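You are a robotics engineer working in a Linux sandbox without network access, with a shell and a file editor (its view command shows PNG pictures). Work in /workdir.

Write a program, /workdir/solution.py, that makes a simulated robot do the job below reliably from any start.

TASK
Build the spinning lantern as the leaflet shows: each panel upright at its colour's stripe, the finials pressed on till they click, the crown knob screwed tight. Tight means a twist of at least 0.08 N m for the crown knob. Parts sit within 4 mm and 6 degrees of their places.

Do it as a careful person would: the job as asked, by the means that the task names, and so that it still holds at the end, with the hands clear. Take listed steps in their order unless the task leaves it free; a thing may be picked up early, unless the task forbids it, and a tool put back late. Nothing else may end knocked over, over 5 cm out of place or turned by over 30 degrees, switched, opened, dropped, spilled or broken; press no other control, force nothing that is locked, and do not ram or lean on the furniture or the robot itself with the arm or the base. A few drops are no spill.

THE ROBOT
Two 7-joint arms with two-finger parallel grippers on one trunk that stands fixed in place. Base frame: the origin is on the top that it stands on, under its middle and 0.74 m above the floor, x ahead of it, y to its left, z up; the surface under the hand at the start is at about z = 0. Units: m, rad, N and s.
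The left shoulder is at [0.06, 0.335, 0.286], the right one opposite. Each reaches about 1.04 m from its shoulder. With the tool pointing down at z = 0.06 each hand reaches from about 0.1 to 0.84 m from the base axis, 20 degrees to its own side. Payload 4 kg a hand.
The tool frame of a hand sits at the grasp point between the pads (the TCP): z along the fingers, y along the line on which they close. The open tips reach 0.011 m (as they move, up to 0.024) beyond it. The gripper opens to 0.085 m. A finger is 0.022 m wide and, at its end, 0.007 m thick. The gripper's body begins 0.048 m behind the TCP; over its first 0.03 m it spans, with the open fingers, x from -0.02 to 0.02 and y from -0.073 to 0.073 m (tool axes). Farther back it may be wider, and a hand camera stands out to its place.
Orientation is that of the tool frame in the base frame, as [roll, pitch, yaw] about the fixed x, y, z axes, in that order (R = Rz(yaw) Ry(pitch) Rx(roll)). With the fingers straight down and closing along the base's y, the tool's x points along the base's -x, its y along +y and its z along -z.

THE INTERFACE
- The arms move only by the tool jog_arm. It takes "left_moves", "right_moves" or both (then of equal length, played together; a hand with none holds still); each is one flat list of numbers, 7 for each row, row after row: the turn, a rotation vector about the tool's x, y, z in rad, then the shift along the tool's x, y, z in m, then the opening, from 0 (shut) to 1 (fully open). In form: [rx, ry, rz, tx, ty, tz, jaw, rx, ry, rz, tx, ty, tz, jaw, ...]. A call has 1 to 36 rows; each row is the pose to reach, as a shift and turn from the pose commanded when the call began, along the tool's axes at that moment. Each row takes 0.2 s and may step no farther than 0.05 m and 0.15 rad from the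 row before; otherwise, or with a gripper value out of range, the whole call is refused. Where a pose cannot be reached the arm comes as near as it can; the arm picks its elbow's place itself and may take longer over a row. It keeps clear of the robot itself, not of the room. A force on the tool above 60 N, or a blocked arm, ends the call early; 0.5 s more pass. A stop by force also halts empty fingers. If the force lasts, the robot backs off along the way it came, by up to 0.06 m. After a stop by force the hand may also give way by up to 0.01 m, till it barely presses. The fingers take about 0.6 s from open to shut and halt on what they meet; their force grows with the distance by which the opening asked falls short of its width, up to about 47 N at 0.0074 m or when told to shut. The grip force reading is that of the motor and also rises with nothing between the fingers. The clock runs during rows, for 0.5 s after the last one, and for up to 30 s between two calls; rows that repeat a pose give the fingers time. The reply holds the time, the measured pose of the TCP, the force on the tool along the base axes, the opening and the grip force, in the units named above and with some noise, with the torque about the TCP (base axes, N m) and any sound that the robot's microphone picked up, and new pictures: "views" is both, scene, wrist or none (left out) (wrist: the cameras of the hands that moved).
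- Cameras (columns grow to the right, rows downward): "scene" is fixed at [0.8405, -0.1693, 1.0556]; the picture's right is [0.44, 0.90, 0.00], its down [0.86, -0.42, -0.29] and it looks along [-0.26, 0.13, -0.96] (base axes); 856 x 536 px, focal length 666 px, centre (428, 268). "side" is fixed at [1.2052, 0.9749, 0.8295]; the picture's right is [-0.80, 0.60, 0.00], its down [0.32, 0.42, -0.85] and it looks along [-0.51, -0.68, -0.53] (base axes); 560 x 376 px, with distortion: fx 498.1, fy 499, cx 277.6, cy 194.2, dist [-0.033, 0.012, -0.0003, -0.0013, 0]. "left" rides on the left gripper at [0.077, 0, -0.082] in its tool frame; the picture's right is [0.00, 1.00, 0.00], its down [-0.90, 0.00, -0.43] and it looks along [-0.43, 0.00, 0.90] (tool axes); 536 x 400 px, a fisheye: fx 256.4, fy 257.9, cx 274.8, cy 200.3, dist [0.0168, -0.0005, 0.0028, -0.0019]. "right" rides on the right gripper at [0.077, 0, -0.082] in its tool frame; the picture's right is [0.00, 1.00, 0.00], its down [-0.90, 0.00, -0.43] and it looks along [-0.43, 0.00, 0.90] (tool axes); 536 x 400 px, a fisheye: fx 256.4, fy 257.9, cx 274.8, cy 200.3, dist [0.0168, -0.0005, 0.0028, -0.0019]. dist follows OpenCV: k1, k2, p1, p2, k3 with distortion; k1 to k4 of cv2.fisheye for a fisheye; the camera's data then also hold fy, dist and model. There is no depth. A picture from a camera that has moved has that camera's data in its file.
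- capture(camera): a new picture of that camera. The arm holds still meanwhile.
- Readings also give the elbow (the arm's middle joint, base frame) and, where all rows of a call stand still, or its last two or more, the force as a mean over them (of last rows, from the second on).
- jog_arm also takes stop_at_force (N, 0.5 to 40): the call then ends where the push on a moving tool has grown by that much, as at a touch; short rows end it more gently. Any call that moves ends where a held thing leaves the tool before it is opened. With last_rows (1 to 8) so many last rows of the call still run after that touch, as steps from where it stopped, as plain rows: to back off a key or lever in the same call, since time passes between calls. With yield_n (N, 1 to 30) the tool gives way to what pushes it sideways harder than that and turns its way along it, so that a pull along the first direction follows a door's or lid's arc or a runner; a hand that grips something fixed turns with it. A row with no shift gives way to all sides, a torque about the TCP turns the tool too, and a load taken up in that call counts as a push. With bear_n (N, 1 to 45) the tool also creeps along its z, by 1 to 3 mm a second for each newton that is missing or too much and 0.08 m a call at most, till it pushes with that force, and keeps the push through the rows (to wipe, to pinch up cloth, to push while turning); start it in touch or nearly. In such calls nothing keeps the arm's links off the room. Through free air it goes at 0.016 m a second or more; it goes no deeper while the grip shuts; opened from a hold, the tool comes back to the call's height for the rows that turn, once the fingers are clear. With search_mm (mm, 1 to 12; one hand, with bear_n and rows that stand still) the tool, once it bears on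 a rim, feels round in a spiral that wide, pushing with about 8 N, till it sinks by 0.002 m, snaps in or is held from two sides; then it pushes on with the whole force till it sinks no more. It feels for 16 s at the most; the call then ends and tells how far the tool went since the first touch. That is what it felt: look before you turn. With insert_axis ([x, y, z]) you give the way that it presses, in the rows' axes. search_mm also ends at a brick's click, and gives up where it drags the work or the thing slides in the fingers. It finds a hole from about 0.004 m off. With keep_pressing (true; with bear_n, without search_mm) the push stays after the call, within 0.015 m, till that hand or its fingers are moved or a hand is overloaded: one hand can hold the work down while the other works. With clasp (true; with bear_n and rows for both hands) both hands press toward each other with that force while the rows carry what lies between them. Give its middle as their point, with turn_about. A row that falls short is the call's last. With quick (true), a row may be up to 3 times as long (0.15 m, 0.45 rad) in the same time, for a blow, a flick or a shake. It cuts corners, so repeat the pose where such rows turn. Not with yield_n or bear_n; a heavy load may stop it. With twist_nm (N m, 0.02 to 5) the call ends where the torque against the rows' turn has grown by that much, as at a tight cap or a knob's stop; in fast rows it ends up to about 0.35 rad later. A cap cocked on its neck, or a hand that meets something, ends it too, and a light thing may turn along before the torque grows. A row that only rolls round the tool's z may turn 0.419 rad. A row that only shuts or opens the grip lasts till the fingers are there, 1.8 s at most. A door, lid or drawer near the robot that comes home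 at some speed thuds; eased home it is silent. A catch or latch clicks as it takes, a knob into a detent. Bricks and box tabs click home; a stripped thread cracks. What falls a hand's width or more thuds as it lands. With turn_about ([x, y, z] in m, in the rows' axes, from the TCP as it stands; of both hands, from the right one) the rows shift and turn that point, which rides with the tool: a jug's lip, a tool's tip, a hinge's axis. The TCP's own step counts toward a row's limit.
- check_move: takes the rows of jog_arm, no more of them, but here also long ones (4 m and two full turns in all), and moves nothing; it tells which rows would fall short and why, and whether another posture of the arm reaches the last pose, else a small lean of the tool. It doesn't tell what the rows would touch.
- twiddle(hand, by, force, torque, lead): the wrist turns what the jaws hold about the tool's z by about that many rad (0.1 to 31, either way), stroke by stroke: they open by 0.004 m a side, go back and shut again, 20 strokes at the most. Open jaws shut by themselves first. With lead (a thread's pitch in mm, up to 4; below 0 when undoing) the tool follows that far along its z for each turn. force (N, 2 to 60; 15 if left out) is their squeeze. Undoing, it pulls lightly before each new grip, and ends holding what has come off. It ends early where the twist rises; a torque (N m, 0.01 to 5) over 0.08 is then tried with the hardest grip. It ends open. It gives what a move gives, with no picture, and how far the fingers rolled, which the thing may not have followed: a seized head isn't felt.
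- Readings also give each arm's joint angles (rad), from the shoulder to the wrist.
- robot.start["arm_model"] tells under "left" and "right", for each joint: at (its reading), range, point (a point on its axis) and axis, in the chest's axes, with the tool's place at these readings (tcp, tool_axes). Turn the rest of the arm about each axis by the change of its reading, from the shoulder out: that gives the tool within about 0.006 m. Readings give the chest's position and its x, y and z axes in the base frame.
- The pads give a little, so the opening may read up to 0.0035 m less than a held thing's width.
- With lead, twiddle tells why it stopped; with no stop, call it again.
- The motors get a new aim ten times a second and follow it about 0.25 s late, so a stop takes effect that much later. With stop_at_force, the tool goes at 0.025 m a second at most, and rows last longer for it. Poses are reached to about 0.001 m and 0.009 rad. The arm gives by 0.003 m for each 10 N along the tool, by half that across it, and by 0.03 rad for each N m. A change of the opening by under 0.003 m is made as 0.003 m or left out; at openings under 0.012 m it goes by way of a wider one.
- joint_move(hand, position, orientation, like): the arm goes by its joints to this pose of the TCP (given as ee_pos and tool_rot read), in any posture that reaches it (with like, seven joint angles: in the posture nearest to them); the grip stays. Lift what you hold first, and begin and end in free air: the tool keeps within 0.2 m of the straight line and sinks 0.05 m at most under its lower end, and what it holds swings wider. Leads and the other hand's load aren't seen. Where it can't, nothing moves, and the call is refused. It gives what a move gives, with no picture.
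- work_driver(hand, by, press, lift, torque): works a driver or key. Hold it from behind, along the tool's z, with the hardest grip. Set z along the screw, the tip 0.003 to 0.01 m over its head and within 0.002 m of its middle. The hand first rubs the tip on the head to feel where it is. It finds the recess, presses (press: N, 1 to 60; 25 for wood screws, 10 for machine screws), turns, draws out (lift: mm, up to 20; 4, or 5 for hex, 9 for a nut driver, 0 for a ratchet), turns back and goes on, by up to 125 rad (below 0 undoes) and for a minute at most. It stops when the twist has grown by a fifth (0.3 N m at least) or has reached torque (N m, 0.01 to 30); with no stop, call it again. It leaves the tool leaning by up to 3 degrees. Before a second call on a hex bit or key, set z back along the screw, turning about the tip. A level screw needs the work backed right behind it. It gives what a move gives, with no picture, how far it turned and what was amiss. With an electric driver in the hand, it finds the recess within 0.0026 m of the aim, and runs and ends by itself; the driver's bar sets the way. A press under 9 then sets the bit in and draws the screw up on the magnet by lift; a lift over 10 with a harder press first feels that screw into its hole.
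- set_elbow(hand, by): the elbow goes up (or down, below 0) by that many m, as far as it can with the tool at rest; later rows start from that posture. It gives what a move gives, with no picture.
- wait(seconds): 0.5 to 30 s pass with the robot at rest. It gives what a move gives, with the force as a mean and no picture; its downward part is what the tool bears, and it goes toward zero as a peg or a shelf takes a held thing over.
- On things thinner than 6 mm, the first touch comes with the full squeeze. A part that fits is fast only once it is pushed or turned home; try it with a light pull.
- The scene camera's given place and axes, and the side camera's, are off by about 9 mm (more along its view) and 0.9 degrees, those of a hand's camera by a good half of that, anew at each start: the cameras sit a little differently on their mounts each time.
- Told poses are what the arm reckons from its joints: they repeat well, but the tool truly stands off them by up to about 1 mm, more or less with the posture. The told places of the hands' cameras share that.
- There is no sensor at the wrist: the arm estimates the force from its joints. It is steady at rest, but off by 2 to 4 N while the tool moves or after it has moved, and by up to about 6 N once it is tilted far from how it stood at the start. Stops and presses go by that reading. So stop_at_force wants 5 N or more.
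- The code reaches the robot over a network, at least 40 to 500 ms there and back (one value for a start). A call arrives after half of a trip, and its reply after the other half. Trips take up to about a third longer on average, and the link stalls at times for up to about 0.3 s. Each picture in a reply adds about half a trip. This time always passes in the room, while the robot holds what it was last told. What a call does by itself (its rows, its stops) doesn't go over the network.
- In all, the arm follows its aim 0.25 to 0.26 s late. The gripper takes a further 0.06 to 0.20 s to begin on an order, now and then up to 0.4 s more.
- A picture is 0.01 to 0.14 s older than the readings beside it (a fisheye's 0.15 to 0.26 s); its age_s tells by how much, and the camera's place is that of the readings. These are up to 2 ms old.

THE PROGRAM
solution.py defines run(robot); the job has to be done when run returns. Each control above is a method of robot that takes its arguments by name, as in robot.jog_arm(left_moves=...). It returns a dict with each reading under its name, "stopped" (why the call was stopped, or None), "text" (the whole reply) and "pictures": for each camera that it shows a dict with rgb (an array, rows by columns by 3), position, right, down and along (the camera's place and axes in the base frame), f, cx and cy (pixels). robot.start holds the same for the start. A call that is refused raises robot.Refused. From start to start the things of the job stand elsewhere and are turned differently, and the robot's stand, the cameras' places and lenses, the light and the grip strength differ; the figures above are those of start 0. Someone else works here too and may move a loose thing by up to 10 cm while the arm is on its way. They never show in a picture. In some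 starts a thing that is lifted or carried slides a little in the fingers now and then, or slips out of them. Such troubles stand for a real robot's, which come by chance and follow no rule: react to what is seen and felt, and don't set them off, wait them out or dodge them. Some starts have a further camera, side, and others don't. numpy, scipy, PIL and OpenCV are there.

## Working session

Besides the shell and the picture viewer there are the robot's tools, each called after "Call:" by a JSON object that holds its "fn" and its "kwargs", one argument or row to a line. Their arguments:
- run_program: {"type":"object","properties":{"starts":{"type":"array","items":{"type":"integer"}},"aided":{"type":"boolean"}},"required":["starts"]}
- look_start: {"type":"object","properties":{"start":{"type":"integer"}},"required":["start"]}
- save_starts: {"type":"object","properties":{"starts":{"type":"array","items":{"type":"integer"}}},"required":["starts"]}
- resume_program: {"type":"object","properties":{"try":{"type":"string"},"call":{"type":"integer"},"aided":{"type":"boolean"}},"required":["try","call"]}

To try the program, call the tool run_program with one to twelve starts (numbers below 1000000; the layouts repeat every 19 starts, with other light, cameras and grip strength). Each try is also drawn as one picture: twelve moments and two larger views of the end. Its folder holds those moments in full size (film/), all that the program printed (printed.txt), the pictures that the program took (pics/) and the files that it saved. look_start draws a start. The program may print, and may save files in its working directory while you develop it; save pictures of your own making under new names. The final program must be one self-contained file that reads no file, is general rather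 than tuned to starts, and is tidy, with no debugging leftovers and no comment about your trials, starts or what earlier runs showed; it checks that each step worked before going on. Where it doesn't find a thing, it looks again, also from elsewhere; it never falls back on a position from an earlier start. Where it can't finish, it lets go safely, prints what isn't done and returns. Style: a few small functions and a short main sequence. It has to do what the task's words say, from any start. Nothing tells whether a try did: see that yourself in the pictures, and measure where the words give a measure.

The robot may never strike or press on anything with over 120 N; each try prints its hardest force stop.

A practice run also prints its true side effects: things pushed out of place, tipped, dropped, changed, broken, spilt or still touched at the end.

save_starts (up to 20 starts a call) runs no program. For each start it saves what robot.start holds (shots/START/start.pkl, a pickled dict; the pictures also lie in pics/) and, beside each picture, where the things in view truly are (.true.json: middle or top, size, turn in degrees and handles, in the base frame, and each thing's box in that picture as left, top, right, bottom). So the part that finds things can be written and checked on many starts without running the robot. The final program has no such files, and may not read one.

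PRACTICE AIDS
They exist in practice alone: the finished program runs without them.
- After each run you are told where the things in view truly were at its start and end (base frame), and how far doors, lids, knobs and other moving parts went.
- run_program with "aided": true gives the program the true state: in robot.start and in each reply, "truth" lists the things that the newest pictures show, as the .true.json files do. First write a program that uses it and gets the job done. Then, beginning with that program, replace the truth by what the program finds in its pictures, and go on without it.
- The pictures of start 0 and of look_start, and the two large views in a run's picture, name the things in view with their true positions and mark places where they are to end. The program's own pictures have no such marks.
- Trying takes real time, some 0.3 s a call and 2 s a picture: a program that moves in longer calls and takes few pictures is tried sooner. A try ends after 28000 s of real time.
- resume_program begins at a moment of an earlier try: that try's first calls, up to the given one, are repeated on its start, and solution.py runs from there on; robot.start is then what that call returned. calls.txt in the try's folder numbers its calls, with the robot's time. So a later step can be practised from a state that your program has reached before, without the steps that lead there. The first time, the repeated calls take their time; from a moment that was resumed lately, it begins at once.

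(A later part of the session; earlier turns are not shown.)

```bash
cd /workdir; grep -vE '^  view|^   (sight|both)' runs/039_start105/log.txt | cut -c1-190 | head -90
```

```text
    r #204 play9  t 520.1 p [ 0.6088 -0.0994  0.2092] err [-1.2 -0.6 0.8 | -0.2 0.2 0.1] gap 0.0 34.8 F [1.1 1.  0.2] q6 1.3 q7 -0.3 ey -0.20 sw 0.09 tw -0.4  
    r #206 play6  t 522.5 p [ 0.6093 -0.0004  0.2101] err [-0.7 0.4 -0.1 | 0.2 0.2 -0.1] gap 0.0 34.3 F [-0.3 -0.6  0. ] q6 1.5 q7 -0.5 ey -0.15 sw 0.09 tw -0.5  
    r #208 play5  t 524.8 p [ 0.6597 -0.0506  0.2101] err [-0.3 0.6 -0.1 | 0.3 0.1 -0.0] gap 0.0 34.2 F [0.6 1.6 0.3] q6 1.6 q7 -0.4 ey -0.18 sw 0.08 tw -0.4  
   review roof frame 0.80/282 [-3.915  -0.2525 -2.4683]
   review crown knob 0.68/42 [-7.9787 -2.9624 -0.2749]
   tumbled? blue panel [721.4 -55.3 10.4 | -119.6 15.3 120.0] 0.74 0.94/760
found blue panel [721.4 -55.3 10.4 | -119.6 15.3 120.0] 0
STEP 9 blue panel call 209 cpu 23 wall 34
PICK blue panel left cost 6.36 grip [-13.8 -71.8 52.5 | -42.9 82.4 42.9] open 8 own 3.1 hold [-0.0 -70.0 52.5 | -69.3 69.3 69.3] at [721.4 -55.3 9.5 | -119.7 15.0 119.7] goal False
    r #210 play15  t 551.8 p [ 0.3394 -0.3606  0.3602] err [-0.6 0.6 -0.2 | 0.1 0.0 -0.0] gap 0.0 34.7 F [ 0.7  0.9 -0.4] q6 1.5 q7 0.1 ey -0.34 sw -0.03 tw 0.1  
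    l #211 play23  t 557.4 p [0.6878 0.0279 0.0694] err [-0.6 -1.0 0.1 | 0.0 0.0 -0.0] gap 0.0084 0.2 F [-0.8  1.6 -0.5] q6 1.4 q7 0.4 ey 0.34 sw 0.38 tw -0.5  
    l #212 ELBOW 0.38 -> 0.18 t 558.8 p [0.6875 0.0272 0.0698] err [-0.7 -0.3 0.5 | 0.1 -0.1 0.1] gap 0.0084 0.0 F [-1.3  3.  -1.8] q6 1.4 q7 0.4 ey 0.32 sw 0.18 tw -0.5  
  fit sight blue panel v62 sup 0.69/285 d [0.1 0.6 -0.8 | 0.1 0.3 -0.3] at [722.0 -56.1 9.4 | -119.8 14.8 119.2]
  fit both blue panel v62 sup 0.84/1037 d [-0.2 0.2 0.1 | 0.1 0.2 -0.5] at [721.3 -55.5 9.7 | -119.7 14.6 119.2]
    l #214 play2  t 560.7 p [0.694  0.0502 0.0699] err [-0.1 -0.4 -0.1 | 0.1 0.2 -0.1] gap 0.0084 0.0 F [-0.2  0.  -1. ] q6 1.4 q7 0.4 ey 0.33 sw 0.18 tw -0.5  
    l #215 play13 {'stop_at_force': 8} t 564.0 p [0.6887 0.0275 0.0232] err [0.4 1.2 -1.5 | 0.1 0.1 0.1] gap 0.0084 0.2 F [0.8 3.8 1.5] q6 1.4 q7 0.5 ey 0.32 sw 0.20 tw -0.5  
    l #216 play7 {'stop_at_force': 15} t 566.2 p [0.6855 0.0169 0.0232] err [-0.1 -0.1 -0.2 | 0.1 0.0 -0.0] gap 0.0084 0.0 F [ 1.8  0.1 -0.5] q6 1.4 q7 0.5 ey 0.32 sw 0.21 tw -0.5  
    l #217 play1  t 567.5 p [0.6855 0.0169 0.0237] err [-0.1 0.3 -0.5 | -0.2 0.0 -0.0] gap 0.0044 39.3 F [1.5 0.6 0.6] q6 1.4 q7 0.5 ey 0.32 sw 0.20 tw -0.5  
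    l #218 play29  t 574.1 p [0.6855 0.0166 0.1337] err [0.0 0.3 -0.1 | 0.1 0.0 -0.0] gap 0.0032 37.9 F [-0.5  0.5 -0.3] q6 1.4 q7 0.3 ey 0.32 sw 0.21 tw -0.4  
    l #219 play33  t 582.9 p [0.5906 0.079  0.2956] err [-0.1 -0.4 0.1 | 0.1 -0.1 0.2] gap 0.0028 37.7 F [ 0.8 -1.3 -1.2] q6 1.3 q7 -0.7 ey 0.29 sw -0.07 tw 0.7  
    l #220 play3  t 584.2 p [0.5681 0.0945 0.2961] err [0.3 0.8 -0.3 | 0.1 0.2 0.2] gap 0.0028 38.0 F [ 0.1  0.7 -0.7] q6 1.3 q7 -0.9 ey 0.29 sw -0.09 tw 1.0  
    l #221 play10  t 587.0 p [0.5205 0.1259 0.268 ] err [0.5 0.5 -0.0 | -0.0 -0.1 0.2] gap 0.0028 37.5 F [3.  1.1 0.7] q6 1.3 q7 -1.0 ey 0.31 sw -0.11 tw 1.1  
    r #222 play10  t 590.0 p [ 0.3641 -0.2085  0.3257] err [0.5 0.3 0.5 | 0.0 0.2 -0.3] gap 0.0 33.8 F [-0.5 -0.1  0.3] q6 1.3 q7 0.4 ey -0.34 sw -0.00 tw 0.4  
    r #223 play10  t 592.7 p [ 0.3905 -0.0383  0.2875] err [-0.2 0.1 0.6 | 0.0 0.1 0.1] gap 0.0 34.3 F [-0.7 -1.7 -0.7] q6 0.8 q7 1.2 ey -0.31 sw -0.05 tw 1.2  
  fit shown blue panel v63 sup 0.78/290 d [-2.2 1.5 -3.2 | -0.4 -0.8 2.6] at [522.9 114.3 177.8 | 0.7 68.3 -163.7]
  fit shown blue panel v64 sup 0.78/290 d [-2.2 1.5 -3.2 | -0.4 -0.8 2.6] at [522.9 114.3 177.8 | 0.7 68.3 -163.7]
   in hand change [2.8 0.5 1.9 | -2.6 0.4 -0.8]
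HANDOVER to right cost 1.77 grip [-0.0 -15.4 94.7 | 116.4 116.4 -20.5] hand [523.2 57.8 255.4 | 51.1 -51.1 82.0]
    r #226 play11  t 607.6 p [ 0.4313 -0.0369  0.2912] err [0.2 0.8 -0.4 | 0.1 -0.0 0.0] gap 0.0188 0.0 F [-1.5 -0.3  0.5] q6 1.3 q7 0.2 ey -0.23 sw -0.02 tw 0.2  
    r #227 play11  t 610.6 p [ 0.4718 -0.0355  0.2938] err [0.2 0.4 -0.4 | 0.1 -0.1 0.1] gap 0.0188 0.1 F [-0.9  1.1  1.2] q6 1.6 q7 -0.6 ey -0.19 sw 0.09 tw -0.6  
    r #228 play13  t 614.1 p [ 0.5134 -0.034   0.2966] err [0.2 -0.2 -0.7 | 0.2 -0.2 0.2] gap 0.0188 0.1 F [-2.8  0.6  0.8] q6 1.6 q7 -1.0 ey -0.28 sw 0.10 tw -1.1  
    r #229 play1  t 615.2 p [ 0.5167 -0.033   0.2972] err [-0.6 -0.6 -0.2 | 0.1 0.0 -0.1] gap 0.0188 0.1 F [-3.7 -2.4 -1.5] q6 1.5 q7 -1.0 ey -0.28 sw 0.10 tw -1.0  
    r #230 play4  t 616.8 p [ 0.5262 -0.0326  0.2975] err [-0.4 -0.5 0.2 | -0.1 0.2 0.2] gap 0.0188 0.1 F [-4.3 -1.6  0.2] q6 1.4 q7 -0.9 ey -0.31 sw 0.07 tw -0.9  
    r #231 play2  t 617.9 p [ 0.5247 -0.0058  0.2849] err [-0.2 0.3 -0.2 | -0.2 0.2 0.1] gap 0.0188 0.0 F [-4.  -1.1  0.7] q6 1.3 q7 -0.8 ey -0.29 sw 0.06 tw -0.9  
    r #232 play15 {'stop_at_force': 8} t 621.7 p [0.5237 0.0576 0.2554] err [0.1 -0.5 -0.2 | -0.1 -0.1 0.0] gap 0.0188 0.1 F [-3.4 -1.4  0.7] q6 1.2 q7 -0.8 ey -0.27 sw 0.03 tw -0.8  
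    r #233 play1  t 623.0 p [0.5237 0.0578 0.2553] err [0.1 -0.5 -0.0 | 0.3 -0.1 -0.0] gap 0.0032 37.5 F [-4.1 -1.2  0.7] q6 1.2 q7 -0.8 ey -0.27 sw 0.03 tw -0.8  
    l #234 play1  t 624.6 p [0.5205 0.126  0.2678] err [0.5 0.3 0.1 | 0.1 -0.1 -0.1] gap 0.0148 0.1 F [3.3 1.  1. ] q6 1.3 q7 -1.1 ey 0.31 sw -0.11 tw 1.1  
    l #235 play7  t 626.8 p [0.5203 0.1899 0.3318] err [0.4 0.2 -0.4 | -0.1 -0.1 -0.1] gap 0.0148 0.1 F [ 1.  -0.1 -2.3] q6 1.5 q7 -1.1 ey 0.33 sw -0.12 tw 1.2  
   fitting cost 0.69
    l #236 play13  t 630.4 p [0.4041 0.3006 0.35  ] err [0.8 -0.4 -0.2 | 0.1 0.0 0.1] gap 0.0148 0.0 F [0.8 0.7 1.2] q6 1.7 q7 -0.5 ey 0.33 sw -0.05 tw 0.5  
    l #237 play7  t 632.6 p [0.3406 0.3603 0.3598] err [0.6 -0.3 0.2 | -0.0 -0.3 0.1] gap 0.0148 0.0 F [ 1.2  0.  -0.3] q6 1.5 q7 0.1 ey 0.34 sw 0.02 tw -0.1  
    r #238 play22  t 637.8 p [0.5006 0.0472 0.3138] err [0.9 0.2 -0.2 | 0.2 0.2 0.2] gap 0.0032 37.5 F [ 0.3 -0.7  0.8] q6 1.6 q7 -1.2 ey -0.14 sw 0.14 tw -1.2  
    r #239 play8  t 640.3 p [0.5175 0.0723 0.311 ] err [-0.1 1.2 -0.5 | 0.3 0.2 0.0] gap 0.0032 37.7 F [-1.2  0.8  0.9] q6 1.7 q7 -0.1 ey -0.14 sw -0.03 tw -0.1  
    r #240 play6  t 642.2 p [0.5299 0.0923 0.3077] err [-0.2 0.2 0.4 | -0.1 0.1 -0.2] gap 0.0032 36.5 F [-1.2  0.4  0. ] q6 1.8 q7 0.7 ey -0.13 sw -0.16 tw 0.7  
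    r #241 play2  t 643.4 p [0.5339 0.0981 0.3072] err [-0.8 -0.2 0.1 | -0.1 0.3 0.1] gap 0.0032 37.5 F [-0.9 -0.4  0.3] q6 1.8 q7 1.0 ey -0.12 sw -0.20 tw 1.0  
    r #242 play8  t 648.5 p [0.5465 0.1175 0.3045] err [0.0 0.0 0.0 | -0.0 -0.0 -0.0] gap 0.0032 37.2 F [ 1.2  0.4 -0.9] q6 2.0 q7 1.8 ey -0.09 sw -1.51 tw 1.9  
      TEXT right hand out of reach, approached as far as the arm can: row 7 (row 7: joint 4 at its end (1 is at the shoulder); short by 0.005 m and 0.087 rad) | right joints allow a turn abo
    r #243 play2  t 649.4 p [0.5452 0.1168 0.309 ] err [0.0 0.0 0.0 | -0.0 0.0 -0.0] gap 0.0032 37.6 F [ 2.1 -0.1 -0.8] q6 2.0 q7 1.9 ey -0.08 sw -1.76 tw 1.9  
      TEXT right hand out of reach, approached as far as the arm can: row 1 (row 1: joint 4 at its end (1 is at the shoulder); short by 0.016 m and 0.0 rad) | right joints allow a turn about
    r #244 play3  t 651.0 p [0.5233 0.0959 0.3087] err [-0.3 -0.4 0.3 | 0.1 0.1 0.1] gap 0.0032 36.9 F [ 0.5  2.8 -1.8] q6 1.9 q7 1.6 ey -0.16 sw -1.37 tw 1.9  
    r #245 ELBOW -1.37 -> -0.22 t 654.3 p [0.5233 0.0964 0.3092] err [-0.0 0.1 -0.2 | 0.1 -0.0 -0.0] gap 0.0032 37.3 F [-0.7 -0.2 -1.4] q6 1.7 q7 1.8 ey -0.13 sw -0.22 tw 1.9  
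    l #246 play4  t 656.0 p [0.3404 0.3604 0.3599] err [0.4 -0.4 0.1 | -0.1 0.1 0.1] gap 0.0148 0.1 F [ 0.7  0.5 -0.5] q6 1.5 q7 0.1 ey 0.34 sw 0.02 tw -0.1  
    r #247 play15  t 659.9 p [0.5939 0.1684 0.3006] err [-0.2 0.1 -0.1 | -0.1 -0.1 0.1] gap 0.0032 37.2 F [-0.2  1.3 -0.5] q6 1.5 q7 2.4 ey -0.09 sw -0.25 tw 2.4  
    l #248 play11  t 663.2 p [0.5546 0.3459 0.2403] err [-0.4 -0.8 -0.0 | -0.0 -0.2 -0.1] gap 0.0148 0.1 F [-0.3  1.3 -1.9] q6 1.8 q7 0.8 ey 0.44 sw -0.10 tw -0.7  
  fit lantern plinth v65 sup 0.76/361 d [0.3 -1.7 0.1 | -0.0 0.0 0.7] at [549.8 106.4 0.0 | -0.0 -0.0 -81.5]
  fit lantern plinth v66 sup 0.86/497 d [-0.8 1.2 -0.3 | -0.0 0.0 -0.8] at [550.9 107.4 -0.2 | -0.0 0.0 -82.3]
   supports 0.81 0.82
   supports 0.83 0.83
  fit load blue panel v65 sup 0.82/295 d [-0.2 -1.3 1.6 | 0.2 0.2 0.6] at [580.4 166.2 207.0 | 0.0 0.2 98.3]
  fit load blue panel v66 sup 0.82/295 d [-0.2 -1.3 1.6 | 0.2 0.2 0.6] at [580.4 166.2 207.0 | 0.0 0.2 98.3]
   in hand change [-1.6 0.3 -1.5 | 0.2 0.2 -0.6]
  fit host post v65 sup 0.81/119 d [-0.0 -0.1 -0.0 | -0.1 -0.0 -0.1] at [596.0 169.0 10.0 | -0.2 0.1 -81.6]
  fit host post v66 sup 0.81/119 d [-0.0 -0.1 -0.0 | -0.1 -0.0 -0.1] at [596.0 169.0 10.0 | -0.2 0.1 -81.6]
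  fit host post v65 sup 0.87/78 d [-0.1 0.0 -0.0 | -0.2 0.0 0.1] at [487.3 152.8 10.0 | -0.2 0.2 -81.4]
  fit host post v66 sup 0.87/78 d [-0.1 0.0 -0.0 | -0.2 0.0 0.1] at [487.3 152.8 10.0 | -0.2 0.2 -81.4]
   offsets [[0.2, 0.2, -0.0], [0.6, 0.1, -0.0]]
    r #251 play9  t 671.7 p [0.5558 0.1628 0.2451] err [-0.0 -0.0 0.6 | 0.0 0.0 -0.1] gap 0.0032 37.5 F [-0.6  0.7 -0.2] q6 1.2 q7 2.2 ey -0.11 sw -0.21 tw 2.3  
    r #252 play36 {'stop_at_force': 8} t 679.7 p [0.5562 0.1631 0.1182] err [-3.1 0.3 -5.3 | 0.1 0.1 -0.1] gap 0.0032 37.7 F [ 0.9 -0.5  6.8] q6 0.9 q7 2.1 ey -0.09 sw -0.16 tw 2.2  
   height -1.0 lateral [1.0394 0.4423]
    r #253 play2  t 680.8 p [0.5561 0.1632 0.1182] err [-1.0 -0.4 0.4 | 0.1 0.0 -0.1] gap 0.0032 37.7 F [ 0.7 -0.4  6. ] q6 0.9 q7 2.1 ey -0.09 sw -0.16 tw 2.2  
    r #254 play1  t 682.4 p [0.556 0.163 0.118] err [-0.5 -0.5 0.4 | 0.2 0.0 -0.1] gap 0.012 0.1 F [ 1.5  0.7 -0.7] q6 0.9 q7 2.1 ey -0.09 sw -0.16 tw 2.2  
    r #255 play7  t 684.5 p [0.5551 0.1649 0.1763] err [1.9 -0.5 5.2 | 0.1 0.0 -0.1] gap 0.012 0.1 F [-0.2  2.2  0. ] q6 1.0 q7 2.2 ey -0.10 sw -0.18 tw 2.3  
  fit lantern plinth v67 sup 0.76/797 d [0.4 1.8 -0.2 | -0.0 -0.0 -0.4] at [551.6 106.3 -0.1 | -0.1 -0.0 -81.9]
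  fit lantern plinth v68 sup 0.86/314 d [-1.2 -0.5 0.0 | 0.0 0.1 -0.4] at [551.0 107.4 -0.1 | -0.0 0.0 -82.3]
  fit placed blue panel v67 sup 0.84/234 d [0.2 0.1 -0.1 | 0.2 0.1 0.4] at [543.7 161.0 25.7 | 0.0 0.3 98.5]
  fit placed blue panel v68 sup 0.84/234 d [0.2 0.1 -0.1 | 0.2 0.1 0.4] at [543.7 161.0 25.7 | 0.0 0.3 98.5]
    r #258 play11  t 689.0 p [0.4883 0.0031 0.2666] err [0.5 -0.7 1.4 | -0.3 -0.1 -0.1] gap 0.012 0.1 F [-0.1  1.3 -0.5] q6 1.4 q7 1.4 ey -0.17 sw -0.04 tw 1.4  
    r #259 play9  t 691.5 p [ 0.4134 -0.1784  0.3117] err [-0.2 -0.9 2.4 | 0.1 0.4 0.4] gap 0.012 0.0 F [0.9 1.6 0.2] q6 1.4 q7 0.7 ey -0.27 sw 0.06 tw 0.6  
    r #260 play10  t 694.3 p [ 0.3392 -0.3602  0.3573] err [-0.8 0.2 2.7 | 0.2 0.2 -0.1] gap 0.012 0.1 F [ 1.4  2.6 -0.1] q6 1.4 q7 0.1 ey -0.35 sw -0.07 tw 0.1  
    l #261 play11  t 697.2 p [0.3402 0.3597 0.3601] err [0.2 0.3 -0.1 | -0.1 0.2 -0.1] gap 0.0148 0.0 F [ 0.6 -0.1 -0.9] q6 1.5 q7 0.1 ey 0.34 sw 0.02 tw -0.1  
END wall 348
```

View /workdir/runs/039_start105/film.png

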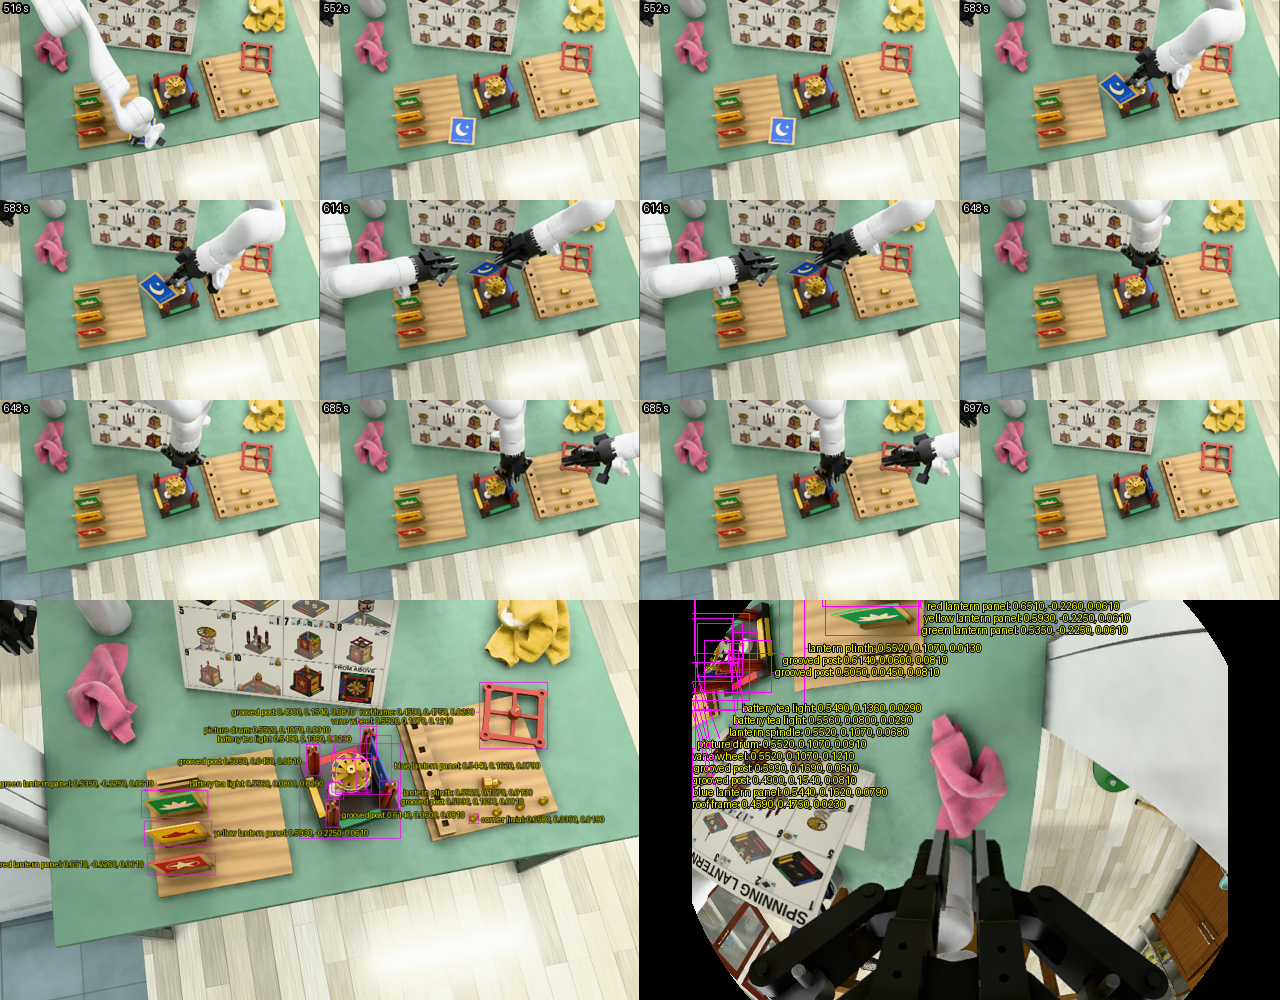

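```bash
cd /workdir; dev/build.sh final; python3 -m pyflakes solution.py 2>&1 | head; awk 'length>160{print FILENAME": "FNR": "length}' solution.py; grep -n 'DBG\|log(\|note_fit\|st(arm\|st(self' solution.py | grep -v 'est(\|ist(' | head; cat src/a_geom.py src/b_parts.py
```

```text
1814 solution.py
python3.13: No module named pyflakes
solution.py: 178: 163
solution.py: 521: 178
solution.py: 1150: 165
solution.py: 1602: 168
227:        return 0.6 * least / np.maximum(np.maximum(r, g), b) + 0.3 * np.log(least / 255)
230:    return np.log((r + g + b) / 765) / (2 if tint == "bright" else -2)
"""Builds the spinning lantern, step by step as its leaflet shows.

Every part is a few convex solids. Their outlines are fitted to the hand cameras' pictures, which
gives each part's pose where it lies, in the fingers and on the lantern.
"""
from contextlib import suppress
from functools import cache
from itertools import islice, product

import cv2
import numpy as np
from scipy.spatial import ConvexHull, cKDTree
from scipy.spatial.distance import cdist
from scipy.spatial.transform import Rotation

MM = 0.001
DEG = np.pi / 180
UP = np.array([0.0, 0.0, 1.0])


# ---------------------------------------------------------------- poses (4 x 4 matrices)

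def unit(v):
    return v / (np.linalg.norm(v, axis=-1, keepdims=True) + 1e-12)


def shift(x=0.0, y=0.0, z=0.0):
    pose = np.eye(4)
    pose[:3, 3] = x, y, z
    return pose


def turn(x=0.0, y=0.0, z=0.0):
    pose = np.eye(4)
    pose[:3, :3] = Rotation.from_rotvec([x, y, z]).as_matrix()
    return pose


def from_six(six):
    return shift(*six[:3]) @ turn(*six[3:])


def to_six(pose):
    return np.r_[pose[:3, 3], Rotation.from_matrix(pose[:3, :3]).as_rotvec()]


def inv(pose):
    return np.linalg.inv(pose)


def apply(pose, points):
    return np.asarray(points) @ pose[:3, :3].T + pose[:3, 3]


def yaw_of(pose):
    return np.arctan2(pose[1, 0] - pose[0, 1], pose[0, 0] + pose[1, 1])


def tilt_of(pose):
    return np.arccos(np.clip(pose[2, 2], -1, 1))


def wrap(angle, period=2 * np.pi):
    return (angle + period / 2) % period - period / 2


# ---------------------------------------------------------------- convex solids

class Solid:
    """A convex piece of one tint. Without a tint it only hides what is behind it."""

    def __init__(self, points, tint):
        self.points, self.tint = np.asarray(points, float), tint
        self.planes = np.unique(ConvexHull(self.points).equations.round(7), axis=0)

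    def spans(self, height):
        return self.points[:, 2].min() <= height <= self.points[:, 2].max()

    def distance(self, points):
        """How far the points are outside, at least."""
        return (points @ self.planes[:, :3].T + self.planes[:, 3]).max(-1)

    def entry(self, eye, rays):
        """How far each ray goes till it enters the solid (infinite if it misses)."""
        speed = rays @ self.planes[:, :3].T
        reach = -(self.planes[:, :3] @ eye + self.planes[:, 3]) / np.where(np.abs(speed) < 1e-9, 1e-9, speed)
        first = np.where(speed <= -1e-9, reach, -np.inf).max(1)
        last = np.where(speed > -1e-9, reach, np.inf).min(1)
        return np.where((first <= last) & (last > 0), first, np.inf)

    def rim(self, eye, spacing):
        """Points on the outline as seen from the eye, with the direction out of it."""
        rays = self.points - eye
        ahead = unit(rays.mean(0))
        across = np.linalg.svd(ahead[None])[2][1:]
        flat = rays @ across.T / np.maximum(rays @ ahead, 1e-3)[:, None]
        order = cv2.convexHull(flat.astype(np.float32), returnPoints=False).ravel()
        loop = self.points[np.r_[order, order[0]]]
        steps = np.linalg.norm(np.diff(unit(loop - eye), axis=0), axis=1) + 1e-9
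        along = np.r_[0, np.cumsum(steps)]
        at = np.linspace(0, along[-1], max(12, int(along[-1] / spacing)), endpoint=False) + 1e-6
        side = np.searchsorted(along, at) - 1
        edge = loop[side + 1] - loop[side]
        points = loop[side] + edge * ((at - along[side]) / steps[side])[:, None]
        out = unit(np.cross(points - eye, edge))
        return points, out * np.sign(-out @ ahead)[:, None]


def block(tint, x, y, z, pose=np.eye(4)):
    """A box between the given limits, in mm."""
    return Solid(apply(pose, np.array(np.meshgrid(x, y, z)).reshape(3, -1).T * MM), tint)


def lathe(tint, *profile, at=(0, 0)):
    """A turned solid from (radius, height) pairs, in mm."""
    ring = np.exp(2j * np.pi * np.arange(32) / 32)
    points = [np.c_[at[0] + r * ring.real, at[1] + r * ring.imag, np.full(32, z)] for r, z in profile]
    return Solid(np.vstack(points) * MM, tint)


def disc(tint, radius, low, high, at=(0, 0)):
    return lathe(tint, (radius, low), (radius, high), at=at)


def skin(solids, spacing=5 * MM):
    """Points strewn over the solids' faces."""
    points = []
    for solid in solids:
        for face in solid.points[ConvexHull(solid.points).simplices]:
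            count = int(np.ptp(face, axis=0).max() / spacing) + 1
            shares = np.array([(a, b, count - a - b) for a in range(count + 1) for b in range(count + 1 - a)]) / count
            points.append(shares @ face)
    points = np.vstack(points)
    return points[np.unique((points / spacing).round(), axis=0, return_index=True)[1]]


# ---------------------------------------------------------------- the parts (sizes in mm, origin under the middle)

class Part:
    """A kind of part.

    slices are the heights at which it is searched for and period the turn after which it looks the same (0 if it is round).
    It is gripped across width, with the finger tips at the height tips and told to close by squeeze more than that.
    rack is the height at which it waits in a rack, if it does, cover what hides it there, and lean how far it may be tilted where it waits.
    fallen are the solids to look for once it has tumbled.
    """

    def __init__(self, name, solids, slices, width=0, tips=0, squeeze=6, period=0, rack=None, cover=(), lean=1, fallen=None):
        self.name, self.solids, self.slices = name, solids, np.array(slices) * MM
        self.width, self.tips, self.squeeze, self.period, self.lean = width * MM, tips * MM, squeeze * MM, period * DEG, lean
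        self.racked, self.level, self.cover = rack is not None, (5 if rack is None else rack) * MM, list(cover)
        self.bulk = Solid(np.vstack([solid.points for solid in solids]), None)
        self.size, self.tint = np.ptp(self.bulk.points, axis=0), next(solid.tint for solid in solids if solid.tint)
        self.flat, self.fallen, self.skin = self.size[0] < 5 * MM, fallen or solids, skin(solids)


QUARTERS = [turn(z=k * np.pi / 2) for k in range(4)]
STRIPES = dict(zip(("yellow", "green", "blue", "red"), QUARTERS))
CORNERS = [(55, 55), (-55, 55), (-55, -55), (55, -55)]


def panel(tint):
    faces = [block(tint, (1.5, 1.55), (-40.5, 40.5), (7, 99), side) for side in QUARTERS[::2]]
    solids = faces + [block(None, (-1.5, 1.5), (-49, 49), (0, 104.95)), block(tint, (-1.5, 1.5), (-49, 49), (104.95, 105))]
    cover = [block(None, (1.5, 2.2), (-40.5, 40.5), (0, 24), side) for side in QUARTERS[::2]]
    fallen = faces + [block("steel", (-1.5, 1.5), (-49, 49), (0, 105))]
    return Part(tint + " panel", solids, [30, 85, 95, 104.98], width=3, tips=61, period=180, rack=8, cover=cover, lean=2, fallen=fallen)


PLINTH = Part("plinth", [block(None, (-78, 78), (-78, 78), (0, 25.9))] + [block(tint, (61, 75), (-42, 42), (25.9, 26), side) for tint, side in STRIPES.items()],
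              [25.95], period=360, rack=0, lean=0.01)
LIGHT = Part("tea light", [disc("white", 15, 0, 21.5), lathe("gold", (2, 21.5), (3.3, 26), (0.5, 34))], [8, 20], width=30, tips=10, squeeze=4, lean=12)
SPINDLE = Part("spindle", [disc("steel", 5, 0, 59), disc("white", 8, 59, 62), lathe("steel", (2.5, 62), (2.5, 115), (1, 119))],
               [61], width=5, tips=68, rack=8, lean=2)
DRUM = Part("drum", [disc("white", 28.2, 0, 39.9), disc("dark", 26, 39.9, 39.95), disc("bright", 6.8, 39.95, 40), disc("dark", 3, 40, 40.05)],
            [20, 39.92], width=56, tips=8, squeeze=4, lean=5)
VANE = Part("vane wheel", [disc("gold", 35.4, 0, 6.7), disc(None, 8, 0, 20.5), disc("dark", 2.9, 20.5, 20.55)], [4], width=16, tips=10, lean=3)
POST = Part("post", [block(None, (-5, 5), (-5, 5), (0, 16)), block("red", (-9, 9), (-9, 9), (16, 126.4)), lathe("gold", (3.4, 126.4), (3.4, 138.9), (1.8, 142.5))],
            [30, 75, 120, 135], width=18, tips=86, period=90, rack=10)
PANELS = {tint: panel(tint) for tint in ("blue", "green", "yellow", "red")}
ROOF = Part("roof frame", [disc("red", 12, 0, 20), disc("gold", 3, 20, 30)] + [disc("red", 11.5, 0, 6, at=corner) for corner in CORNERS]
            + [block("red", x, y, (0, 6), side) for side in QUARTERS for x, y in (((49.2, 60.8), (-55, 55)), ((0, 55), (-3.5, 3.5)))],
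            [4], width=24, tips=9, period=90, lean=4)
FINIAL = Part("finial", [lathe("gold", (8, 0), (8, 13.8), (0.7, 22))], [7], width=16, tips=3)
KNOB = Part("crown knob", [disc("gold", 13, 0, 15), lathe("gold", (7, 15), (10.2, 25.7), (0.7, 37.3))], [10], width=26, tips=3)
KIT = {POST: 4, ROOF: 1, DRUM: 1, VANE: 1, **dict.fromkeys(PANELS.values(), 1), LIGHT: 2, SPINDLE: 1, KNOB: 1, FINIAL: 4}

# The hand without its fingers, in the tool frame.
HAND = [block(None, (-31, 31), (-43, 43), (-100, -63)), disc(None, 39, -150, -90), disc(None, 48, -360, -150),
        block(None, (-62, -30), (-22, 22), (-118, -68)), block(None, (30, 96), (-18, 18), (-112, -76)), block(None, (30, 92), (-46, 46), (-200, -135))]


def finger_reach(gap):
    """How far the finger tips stand beyond the TCP; they swing forward as they close."""
    return 57.15 * MM * np.sqrt(1 - ((gap / 2 - 5 * MM) / (57.15 * MM)) ** 2) - 32.6 * MM


def fingers(gap):
    """Both fingers with their links, in the tool frame."""
    tip, pad = finger_reach(gap) / MM, gap / 2 / MM
    sections = ([(11, pad, pad + 7, tip), (11, pad, pad + 12, tip - 9), (11, pad, pad + 13, tip - 38)],
                [(14, pad + 1, pad + 22, tip - 35), (19.5, pad + 1, pad + 30, tip - 50), (19.5, 7, 63 + 0.25 * pad, -75)])
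    return [Solid(apply(side, np.array([(x, y, z) for half, *ys, z in section for x in (-half, half) for y in ys]) * MM), None)
            for side in QUARTERS[::2] for section in sections]
```

```bash
cd /workdir; cat src/c_vision.py src/c_zfind.py
```

```text
# ---------------------------------------------------------------- pictures

GAMMA = 2.2
BLUR = 0.15  # pixels by which all edges of a picture may seem to lie farther in or out


def tint_score(tint, rgb):
    """How much of a tint the colours have; it steps down across an outline of that tint."""
    r, g, b = np.moveaxis(rgb + 12.0, -1, 0)
    if tint == "red":
        return (r - g) / (r + g)
    if tint == "green":
        return (2 * g - r - b) / (2 * g + r + b) * 1.5
    if tint == "blue":
        return (2 * b - r - g) / (2 * b + r + g)
    if tint == "yellow":
        return (np.minimum(r, g) - b) / 100
    if tint == "gold":
        return (np.minimum(r, g) - b) / (np.minimum(r, g) + b)
    if tint == "white":
        least = np.minimum(np.minimum(r, g), b)
        return 0.6 * least / np.maximum(np.maximum(r, g), b) + 0.3 * np.log(least / 255)
    if tint == "grey":
        return np.minimum(np.minimum(r, g), b) / np.maximum(np.maximum(r, g), b)
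    return np.log((r + g + b) / 765) / (2 if tint == "bright" else -2)


class View:
    """A picture with its camera's pose and lens."""

    def __init__(self, picture, pose):
        self.rgb, self.pose = picture["rgb"].astype(np.float32), pose
        self.focal = np.array([picture["f"], picture.get("fy", picture["f"])])
        self.centre = np.array([picture["cx"], picture["cy"]])
        self.fisheye = picture["dist"] if picture.get("model") == "fisheye" else None
        self.hands, self.blockers, self.likeness = [], [], {}

    def behind(self, things):
        """The view, with the hands and these things marked as hiding what is behind them."""
        self.blockers = self.hands + [(thing.part.solids, thing.pose) for thing in things]
        return self

    def project(self, points):
        local = (points - self.pose[:3, 3]) @ self.pose[:3, :3]
        if self.fisheye is None:
            return local[..., :2] / local[..., 2:] * self.focal + self.centre
        off = np.hypot(local[..., 0], local[..., 1]) + 1e-12
        angle = np.arctan2(off, local[..., 2]).clip(0, 1.45)
        bent = angle * np.polyval(np.r_[self.fisheye[::-1], 1], angle ** 2)
        return local[..., :2] * (bent / off)[..., None] * self.focal + self.centre

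    def shows(self, pixels, margin=3):
        height, width = self.rgb.shape[:2]
        inside = np.all((pixels > margin) & (pixels < [width - margin, height - margin]), axis=-1)
        if self.fisheye is not None:
            inside &= np.linalg.norm(pixels - self.centre, axis=-1) < 0.49 * width - margin
        return inside

    def colours(self, pixels):
        pixels = pixels.astype(np.float32)
        return cv2.remap(self.rgb, pixels[..., 0], pixels[..., 1], cv2.INTER_CUBIC, borderMode=cv2.BORDER_REPLICATE).clip(0, 255)


def outline(view, solids, pose):
    """The visible outline of a part: points in its own frame, their tints and their normals in the picture."""
    eye = apply(inv(pose), view.pose[:3, 3])
    pixel = 1 / view.focal[0]
    rims = [(solid, *solid.rim(eye, 2.5 * pixel)) for solid in solids if solid.tint]
    owner = np.concatenate([[solids.index(solid)] * len(points) for solid, points, _ in rims])
    points, out = (np.vstack([rim[k] for rim in rims]) for k in (1, 2))
    palette = np.array([solid.tint or "" for solid in solids])
    tints = palette[owner]
    rays, depth = unit(points - eye), np.linalg.norm(points - eye, axis=1)
    outer = rays + 2 * pixel * out
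    others = owner != np.arange(len(solids))[:, None]
    hidden = np.array([solid.entry(eye, rays) for solid in solids]) < depth - 0.4 * MM
    beside = np.where(others, [solid.entry(eye, outer) - 1e-7 * k for k, solid in enumerate(solids)], np.inf)
    crowded = (beside < depth - 2 * MM) & [solid.distance(points) > 0.2 * MM for solid in solids]
    alike = np.isfinite(beside.min(0)) & (palette[beside.argmin(0)] == tints)
    keep = ~(np.any(others & (hidden | crowded), axis=0) | alike)
    for blockers, where in view.blockers:
        local = inv(where) @ pose
        for solid in blockers:
            for probe in (rays - 2 * pixel * out, outer):
                keep &= solid.entry(apply(local, eye), probe @ local[:3, :3].T) > depth + 2 * MM
    pixels = view.project(apply(pose, points))
    ahead = view.project(apply(pose, points + 0.1 * MM * np.cross(rays, out))) - pixels
    normals = unit(ahead[:, ::-1] * [1, -1])
    normals *= np.sign(np.sum(normals * (view.project(apply(pose, points + 0.1 * MM * out)) - pixels), 1))[:, None]
    keep &= view.shows(pixels)
    return points[keep], tints[keep], pixels[keep], normals[keep]


def find_edges(view, tints, pixels, normals, reach):
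    """For each outline pixel, the offset along its normal to the best edge of its tint, and that edge's weight."""
    offsets = np.arange(-reach - 2.5, reach + 2.75, 0.5)
    line = pixels[:, None] + offsets[:, None] * normals[:, None]
    sideways = normals[:, None, ::-1] * [1, -1]
    colours = sum(view.colours(line + k * sideways) for k in (-1, 0, 1)) / 3
    scores = np.zeros(colours.shape[:2])
    for tint in set(tints):
        scores[tints == tint] = tint_score(tint, colours[tints == tint])
    contrast = scores[:, :-6] - scores[:, 6:]
    contrast[tints == "steel"] = np.abs(contrast[tints == "steel"])
    light = 255 * (colours / 255) ** GAMMA
    step = unit(light[:, :-6] - light[:, 6:])[:, 2:-2]
    rise = light[:, 2:-4] - light[:, 4:-2]
    before, slope, after = (np.sum(rise[:, 2 + k:rise.shape[1] - 2 + k] * step, -1) for k in (-1, 0, 1))
    sharp = np.linalg.norm(colours[:, 4:-6] - colours[:, 6:-4], axis=-1)
    peak = (slope >= before) & (slope >= after) & (slope > 0)
    weight = np.clip(contrast[:, 2:-2] / 0.12, 0, 1) * np.clip(sharp / 8, 0, 1) * peak
    merit = weight * np.sqrt(np.clip(contrast[:, 2:-2], 0, 0.4)) / (1 + (offsets[5:-5] / reach) ** 2)
    best = np.arange(len(pixels)), merit.argmax(1)
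    fine = 0.25 * (after - before)[best] / np.maximum((2 * slope - before - after)[best], 1e-6)
    return offsets[5:-5][best[1]] + fine.clip(-0.25, 0.25), weight[best]


class Fit:
    """A fitted pose, and the share of the outline that the pictures bear out."""

    def __init__(self, pose, support, count):
        self.pose, self.support, self.count = pose, support, count

    def merit(self):
        """The support, less what a short outline may get by chance."""
        return self.support - 1.2 / np.sqrt(self.count + 1)


def settle(views, solids, arrange, freedoms, reaches):
    """Finds the x, kept near 0, for which the outline at the pose arrange(x) lies on the pictures' edges."""
    x = np.zeros(freedoms)
    for reach in reaches:
        found = []
        for view in views:
            points, tints, pixels, normals = outline(view, solids, arrange(x))
            if len(points):
                offsets, weights = find_edges(view, tints, pixels, normals, reach)
                found.append((view, points, normals, pixels + offsets[:, None] * normals, weights))
        if not found:
            return Fit(arrange(x), 0.0, 0)

        def misfit(pose):
            return np.concatenate([np.sum((v.project(apply(pose, p)) - goal) * n, 1) for v, p, n, goal, _ in found])

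        weights = np.concatenate([f[4] for f in found])
        errors = misfit(arrange(x))
        slopes = np.array([misfit(arrange(x + 0.01 * axis)) - errors for axis in np.eye(freedoms)]).T / 0.01
        slopes, step = np.c_[slopes, np.full(len(errors), BLUR)], np.zeros(freedoms + 1)
        for scale in np.geomspace(reach, max(0.15 * reach, 0.4), 6):
            trust = weights / (1 + ((errors + slopes @ step) / scale) ** 2) ** 2 / max(1, 0.25 * reach) ** 2
            step = -np.linalg.solve(slopes.T * trust @ slopes + np.eye(freedoms + 1), slopes.T @ (trust * errors) + np.r_[x, 0])
        x += step[:-1]
    return Fit(arrange(x), float(np.mean(weights / (1 + misfit(arrange(x)) ** 4))), len(weights))


def fit(views, solids, start, slack, reaches=(8, 5, 3, 2, 2), frame=None):
    """Fits a part's pose. slack tells how free it is along (mm) and about (degrees) the axes of frame, by default its own."""
    frame = start if frame is None else frame
    scale, local = np.asarray(slack) * np.repeat([MM, DEG], 3), inv(frame) @ start
    return settle(views, solids, lambda x: frame @ from_six(x * scale) @ local, 6, reaches)


def fit_camera(views, plinth):
    """Fits the plinth together with the camera's seat on the hand that took the views; gives both."""
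    scale = np.r_[4 * MM, 4 * MM, 6 * MM, 0.6 * DEG, 0.6 * DEG, 0.6 * DEG, 10 * MM, 10 * MM, 5 * DEG]

    def arrange(x):
        x = x * scale
        for view in views:
            view.pose = view.tool @ MOUNT @ from_six(x[:6])
        return plinth @ shift(*x[6:8]) @ turn(z=x[8])

    return settle(views, PLINTH.solids, arrange, 9, (14, 12, 8, 6, 4, 3, 2, 2)), inv(views[0].tool) @ views[0].pose


# ---------------------------------------------------------------- searching

TABLE = np.array([[0.36, -0.56], [0.76, 0.64]])
CELL = 2 * MM
LIKENESS = {"red": (0.2, 0.4), "green": (0.2, 0.35), "blue": (0.1, 0.3), "yellow": (0.43, 0.82), "gold": (0.2, 0.4),
            "white": (0.25, 0.45), "steel": (0.65, 0.85), "dark": (0.3, 0.55)}


class Thing:
    """A part, where it is, and the views that showed it there."""

    def __init__(self, part, pose, views=()):
        self.part, self.pose, self.views = part, pose, list(views)

    @property
    def middle(self):
        return apply(self.pose, (0, 0, 0.45 * self.part.size[2]))

    @property
    def skin(self):
        return apply(self.pose, self.part.skin)

    def covers(self, point):
        return self.part.bulk.distance(apply(inv(self.pose), point)) < 5 * MM

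    def contains(self, point):
        return any(solid.distance(apply(inv(self.pose), point)) < 0 for solid in self.part.solids)


def around(point, radius):
    return np.asarray(point[:2]) + np.array([[-1], [1]]) * radius


def likeness(view, tint):
    """How like the tint each pixel looks."""
    if tint not in view.likeness:
        view.likeness[tint] = np.interp(tint_score(tint.replace("steel", "grey"), view.rgb), LIKENESS[tint], (0, 1)).astype(np.float32)
    return view.likeness[tint]


def stray_likeness(view, part, known):
    """How like the part's main tint each pixel looks, less the known things of that tint, and with a panel's picture filled in."""
    image = likeness(view, part.tint).copy()
    for points in (apply(thing.pose, solid.points) for thing in known for solid in thing.part.solids if solid.tint == part.tint):
        hull = cv2.convexHull(view.project(points).round().astype(np.int32))
        cv2.polylines(cv2.fillConvexPoly(image, hull, 0), [hull], True, 0, 3)
    if part.flat:
        score, image = tint_score(part.tint, view.rgb) * (image > 0), 0.5 * image
        for share, value in ((0.6, 0.8), (0.85, 0.9), (1.15, 1)):
            vivid = cv2.erode((score > share * LIKENESS[part.tint][1]).astype(np.uint8), None)
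            for blob in map(cv2.convexHull, cv2.findContours(vivid, cv2.RETR_EXTERNAL, cv2.CHAIN_APPROX_SIMPLE)[0]):
                if cv2.contourArea(blob) < (0.6 * view.focal[0]) ** 2:
                    cv2.fillConvexPoly(image, blob, value)
    return image


def level_map(views, images, points):
    """The views' images at a level grid of points, as a mean over the views that show it."""
    total, weight = 0.0, 1e-6
    for view, image in zip(views, images):
        coarse = cv2.resize(points, None, fx=0.25, fy=0.25, interpolation=cv2.INTER_AREA)
        pixels = view.project(coarse)
        trust = view.shows(pixels) / np.sum((coarse - view.pose[:3, 3]) ** 2, axis=-1)
        fine = cv2.resize(np.dstack([pixels, trust]).astype(np.float32), points.shape[1::-1])
        total = total + fine[..., 2] * cv2.remap(image, fine[..., 0], fine[..., 1], cv2.INTER_LINEAR)
        weight = weight + fine[..., 2]
    return total / weight


def level_grid(zone, height):
    rows, columns = 4 * np.ceil((zone[1] - zone[0]) / (4 * CELL)).astype(int)
    return np.dstack([*np.mgrid[:rows, :columns] * CELL + zone[0][:, None, None], np.full((rows, columns), height)])


def stencil(part, height, tint, yaw):
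    """The part's cross-section in that tint, less a band round it; it sums to zero."""
    half = int(np.hypot(*part.size[:2]) / 2 / CELL) + 6
    x, y = np.mgrid[-half:half + 1, -half:half + 1] * CELL
    points = apply(turn(z=-yaw), np.dstack([x, y, np.full_like(x, height)]))
    inside = np.any([solid.distance(points) < CELL / 3 for solid in part.solids if solid.tint == tint], axis=0)
    near, far = (cv2.dilate(inside.astype(np.uint8), cv2.getStructuringElement(cv2.MORPH_ELLIPSE, (size, size))) for size in (3, 9))
    return (inside / inside.sum() - (far - near) / np.sum(far - near)).astype(np.float32)


def likely_places(views, part, zone, count):
    """Rough upright poses where the pictures look most like the part, best first."""
    x, y, _ = level_grid(zone, 0.0).transpose(2, 0, 1)
    maps = {(height, tint): level_map(views, [likeness(view, tint) for view in views], level_grid(zone, part.level + height))
            for height in part.slices for tint in {solid.tint for solid in part.solids if solid.tint in LIKENESS and solid.spans(height)}}
    yaws = np.arange(0, part.period or 1e-3, (10 if part is PLINTH else 5) * DEG)
    scores = np.array([np.mean([cv2.filter2D(likeness, -1, stencil(part, *key, yaw), borderType=cv2.BORDER_REPLICATE)
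                                for key, likeness in maps.items()], axis=0) for yaw in yaws])
    best, places = scores.max(0), []
    while len(places) < count and best.max() > 0.05:
        cell = np.unravel_index(best.argmax(), best.shape)
        places.append(shift(x[cell], y[cell], part.level) @ turn(z=yaws[scores[:, cell[0], cell[1]].argmax()]))
        best[np.hypot(x - x[cell], y - y[cell]) < 0.7 * part.size[:2].max()] = 0
    return places


def is_lying(pose):
    return tilt_of(pose) > 1


def is_tumbled(part, pose):
    """Tells whether a part is neither in its rack nor, if it has none, nearly level on the table or a board."""
    if part.racked:
        return tilt_of(pose) > 8 * DEG or abs(pose[2, 3] - part.level) > 3 * MM
    return apply(pose, part.bulk.points)[:, 2].min() > 14 * MM or 25 * DEG < tilt_of(pose) < 80 * DEG


def refit(views, part, pose, reaches=(8, 5, 3, 2, 2), rise=4, twist=20):
    """Fits a part that rests on something, in the nearest views that show it."""
    middle = Thing(part, pose).middle
    views = sorted((view for view in views if view.shows(view.project(middle))), key=lambda view: np.linalg.norm(view.pose[:3, 3] - middle))
    if is_tumbled(part, pose):
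        return fit(views[:4], part.fallen, pose, (4, 4, rise, rise, rise, 5), reaches, shift(*middle))
    lean = 0.5 if is_lying(pose) else part.lean
    return fit(views[:4], part.solids + part.cover, pose, (6, 6, 0.05 if part.racked else rise, lean, lean, twist), reaches, shift(*middle))


def fit_at(views, part, place):
    """The best fit at a rough place; the small round parts may have toppled."""
    starts = [place]
    if part in (FINIAL, KNOB):
        starts += [place @ shift(z=part.width / 2) @ turn(z=way * DEG) @ turn(y=np.pi / 2) @ shift(z=-part.slices[0]) for way in range(0, 360, 45)]
    if part is POST:
        starts = [place @ turn(z=yaw * DEG) for yaw in (0, 30, 60)]
    if part.flat:
        starts = [place @ shift(x=aside * MM) @ turn(z=yaw * DEG) for aside in (-5, 0, 5) for yaw in (-12, 0, 12)]
    best = max((refit(views, part, start, (9, 6, 4, 3)) for start in starts), key=lambda found: found.support)
    return refit(views, part, best.pose, (4, 3, 2, 2))


def search(views, part, zone, known, count):
    """Up to count things of a kind, none of them where a known thing is."""
    places = [place for place in likely_places(views, part, zone, count + 20) if not any(thing.covers(Thing(part, place).middle) for thing in known)]
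    things = []
    for found in sorted((fit_at(views, part, place) for place in places[:count + 4]), key=lambda found: -found.support):
        thing = Thing(part, found.pose, views)
        thing.support = found.support  #DBG
        if found.support > 0.52 and found.count > 25 and not any(other.covers(point) for other in known + things for point in [thing.middle] + [thing.pose[:3, 3]] * part.racked):
            things.append(thing)
    return things[:count]


def swarm(volume, inside, outside, random):
    """The pose that puts the inside points where the volume is full and the outside ones where it is empty, by breeding the best guesses.

    Gives that pose, from the volume's corner, and how well it does so."""
    probes = np.vstack([inside, outside])
    weights = np.r_[np.full(len(inside), 1 / len(inside)), np.full(len(outside), -0.7 / len(outside))]
    odds = volume.ravel().astype(float) ** 4 + 1e-12
    middles = np.transpose(np.unravel_index(random.choice(odds.size, 4000, p=odds / odds.sum()), volume.shape)).astype(float)
    turns, volume = Rotation.from_quat(random.normal(size=(4000, 4))), np.pad(volume, 1)
    for spread in np.geomspace(1, 0.04, 28):
        spots = (probes @ turns.as_matrix().transpose(0, 2, 1) / CELL + middles[:, None] + 1.5).astype(int).clip(0, np.array(volume.shape) - 1)
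        scores = volume[spots[..., 0], spots[..., 1], spots[..., 2]] @ weights
        best = np.argsort(-scores)[:150].repeat(10)
        noise = spread * random.normal(size=(len(best), 6)) * (np.arange(len(best)) % 10 > 0)[:, None]
        middles, turns = middles[best] + noise[:, :3] * (0.1 * np.ptp(inside, axis=0).max() / CELL), Rotation.from_rotvec(0.3 * noise[:, 3:]) * turns[best]
    return shift(*middles[0] * CELL) @ turn(*turns[0].as_rotvec()), scores.max()


def waviness(view, part, pose):
    """How much a view shows of the wavy line along a panel's foot, as a dip between two stretches of the panel's colour."""
    band = np.array([[(0, side * y, z) for z in range(9, 23)] for side in (1, -1) for y in range(12, 32)]) * MM
    pixels = view.project(apply(pose, band))
    scores = tint_score(part.tint, view.colours(pixels))
    field = np.minimum(scores[:, :3].max(1), scores[:, -3:].max(1))
    return np.mean((field - scores[:, 2:-2].min(1)).clip(0, 0.15) * (field > LIKENESS[part.tint][0]) * view.shows(pixels).all(1))


def right_way_up(views, part, pose):
    """Of the two poses that fit a panel's field, the one with the wavy line at the foot."""
    if not part.flat:
        return pose
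    return max(pose, pose @ shift(z=106 * MM) @ turn(x=np.pi), key=lambda pose: sum(waviness(view, part, pose) for view in views))


def search_tumbled(views, part, zone, known, count):
    """Up to count things of a kind that lie or lean anyhow, none of them in a known thing."""
    body, random = [solid for solid in part.solids if solid.tint == part.tint], np.random.default_rng(0)
    points = skin(body, part.size.max() / 30)
    middle, size = (points.min(0) + points.max(0)) / 2, np.ptp(points, axis=0)
    grown = middle + (points - middle) * (1 + 12 * MM / size * (size > 5 * MM))
    grown = grown[np.min([solid.distance(grown) for solid in body], axis=0) > 3 * MM]
    inside, outside = (random.permutation(points)[:130] - middle for points in (points, grown))
    images = [stray_likeness(view, part, known) for view in views]
    volume = np.dstack([level_map(views, images, level_grid(zone, height)) for height in np.arange(0, 0.21, CELL)]) ** 2
    views, things = [view.behind(known) for view in views], []
    least_merit, least_count = (0.5, 170) if part.flat else (0.55, part.size.max() / MM)
    for _ in range(3):
        local, score = swarm(volume, inside, outside, random)
        found = Fit(shift(*zone[0]) @ local @ shift(*-middle), 0, 0)
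        for _ in range(3):
            rough = found.pose @ shift(*middle)
            starts = [shift(z=random.normal() * 0.1 * size.max()) @ rough @ turn(*random.normal(size=3) * 0.2) @ turn(x=way * np.pi / 2) for way in range(24)]
            fits = [fit(views, part.fallen, start @ shift(*-middle), (8,) * 6, (13, 9, 6, 4, 3), rough) for start in starts]
            found = max(fits + [found], key=Fit.merit)
        found = fit(views, part.fallen, right_way_up(views, part, found.pose), (3,) * 6, (4, 3, 2, 2), rough)
        log('   tumbled?', part.name, s6(found.pose), '%.2f %.2f/%d' % (score, found.support, found.count))  #DBG
        thing = Thing(part, found.pose, views)
        clear = score > 0.2 and found.merit() > least_merit and found.count > least_count
        if clear and thing.skin[:, 2].min() > -5 * MM and not any(other.contains(thing.middle) for other in known + things):
            things.append(thing)
        if len(things) == count:
            break
        spots = (apply(local, points - middle) / CELL).round().astype(int)
        volume[tuple(slice(max(0, low - 2), high + 3) for low, high in zip(spots.min(0), spots.max(0)))] = 0
    return things
```

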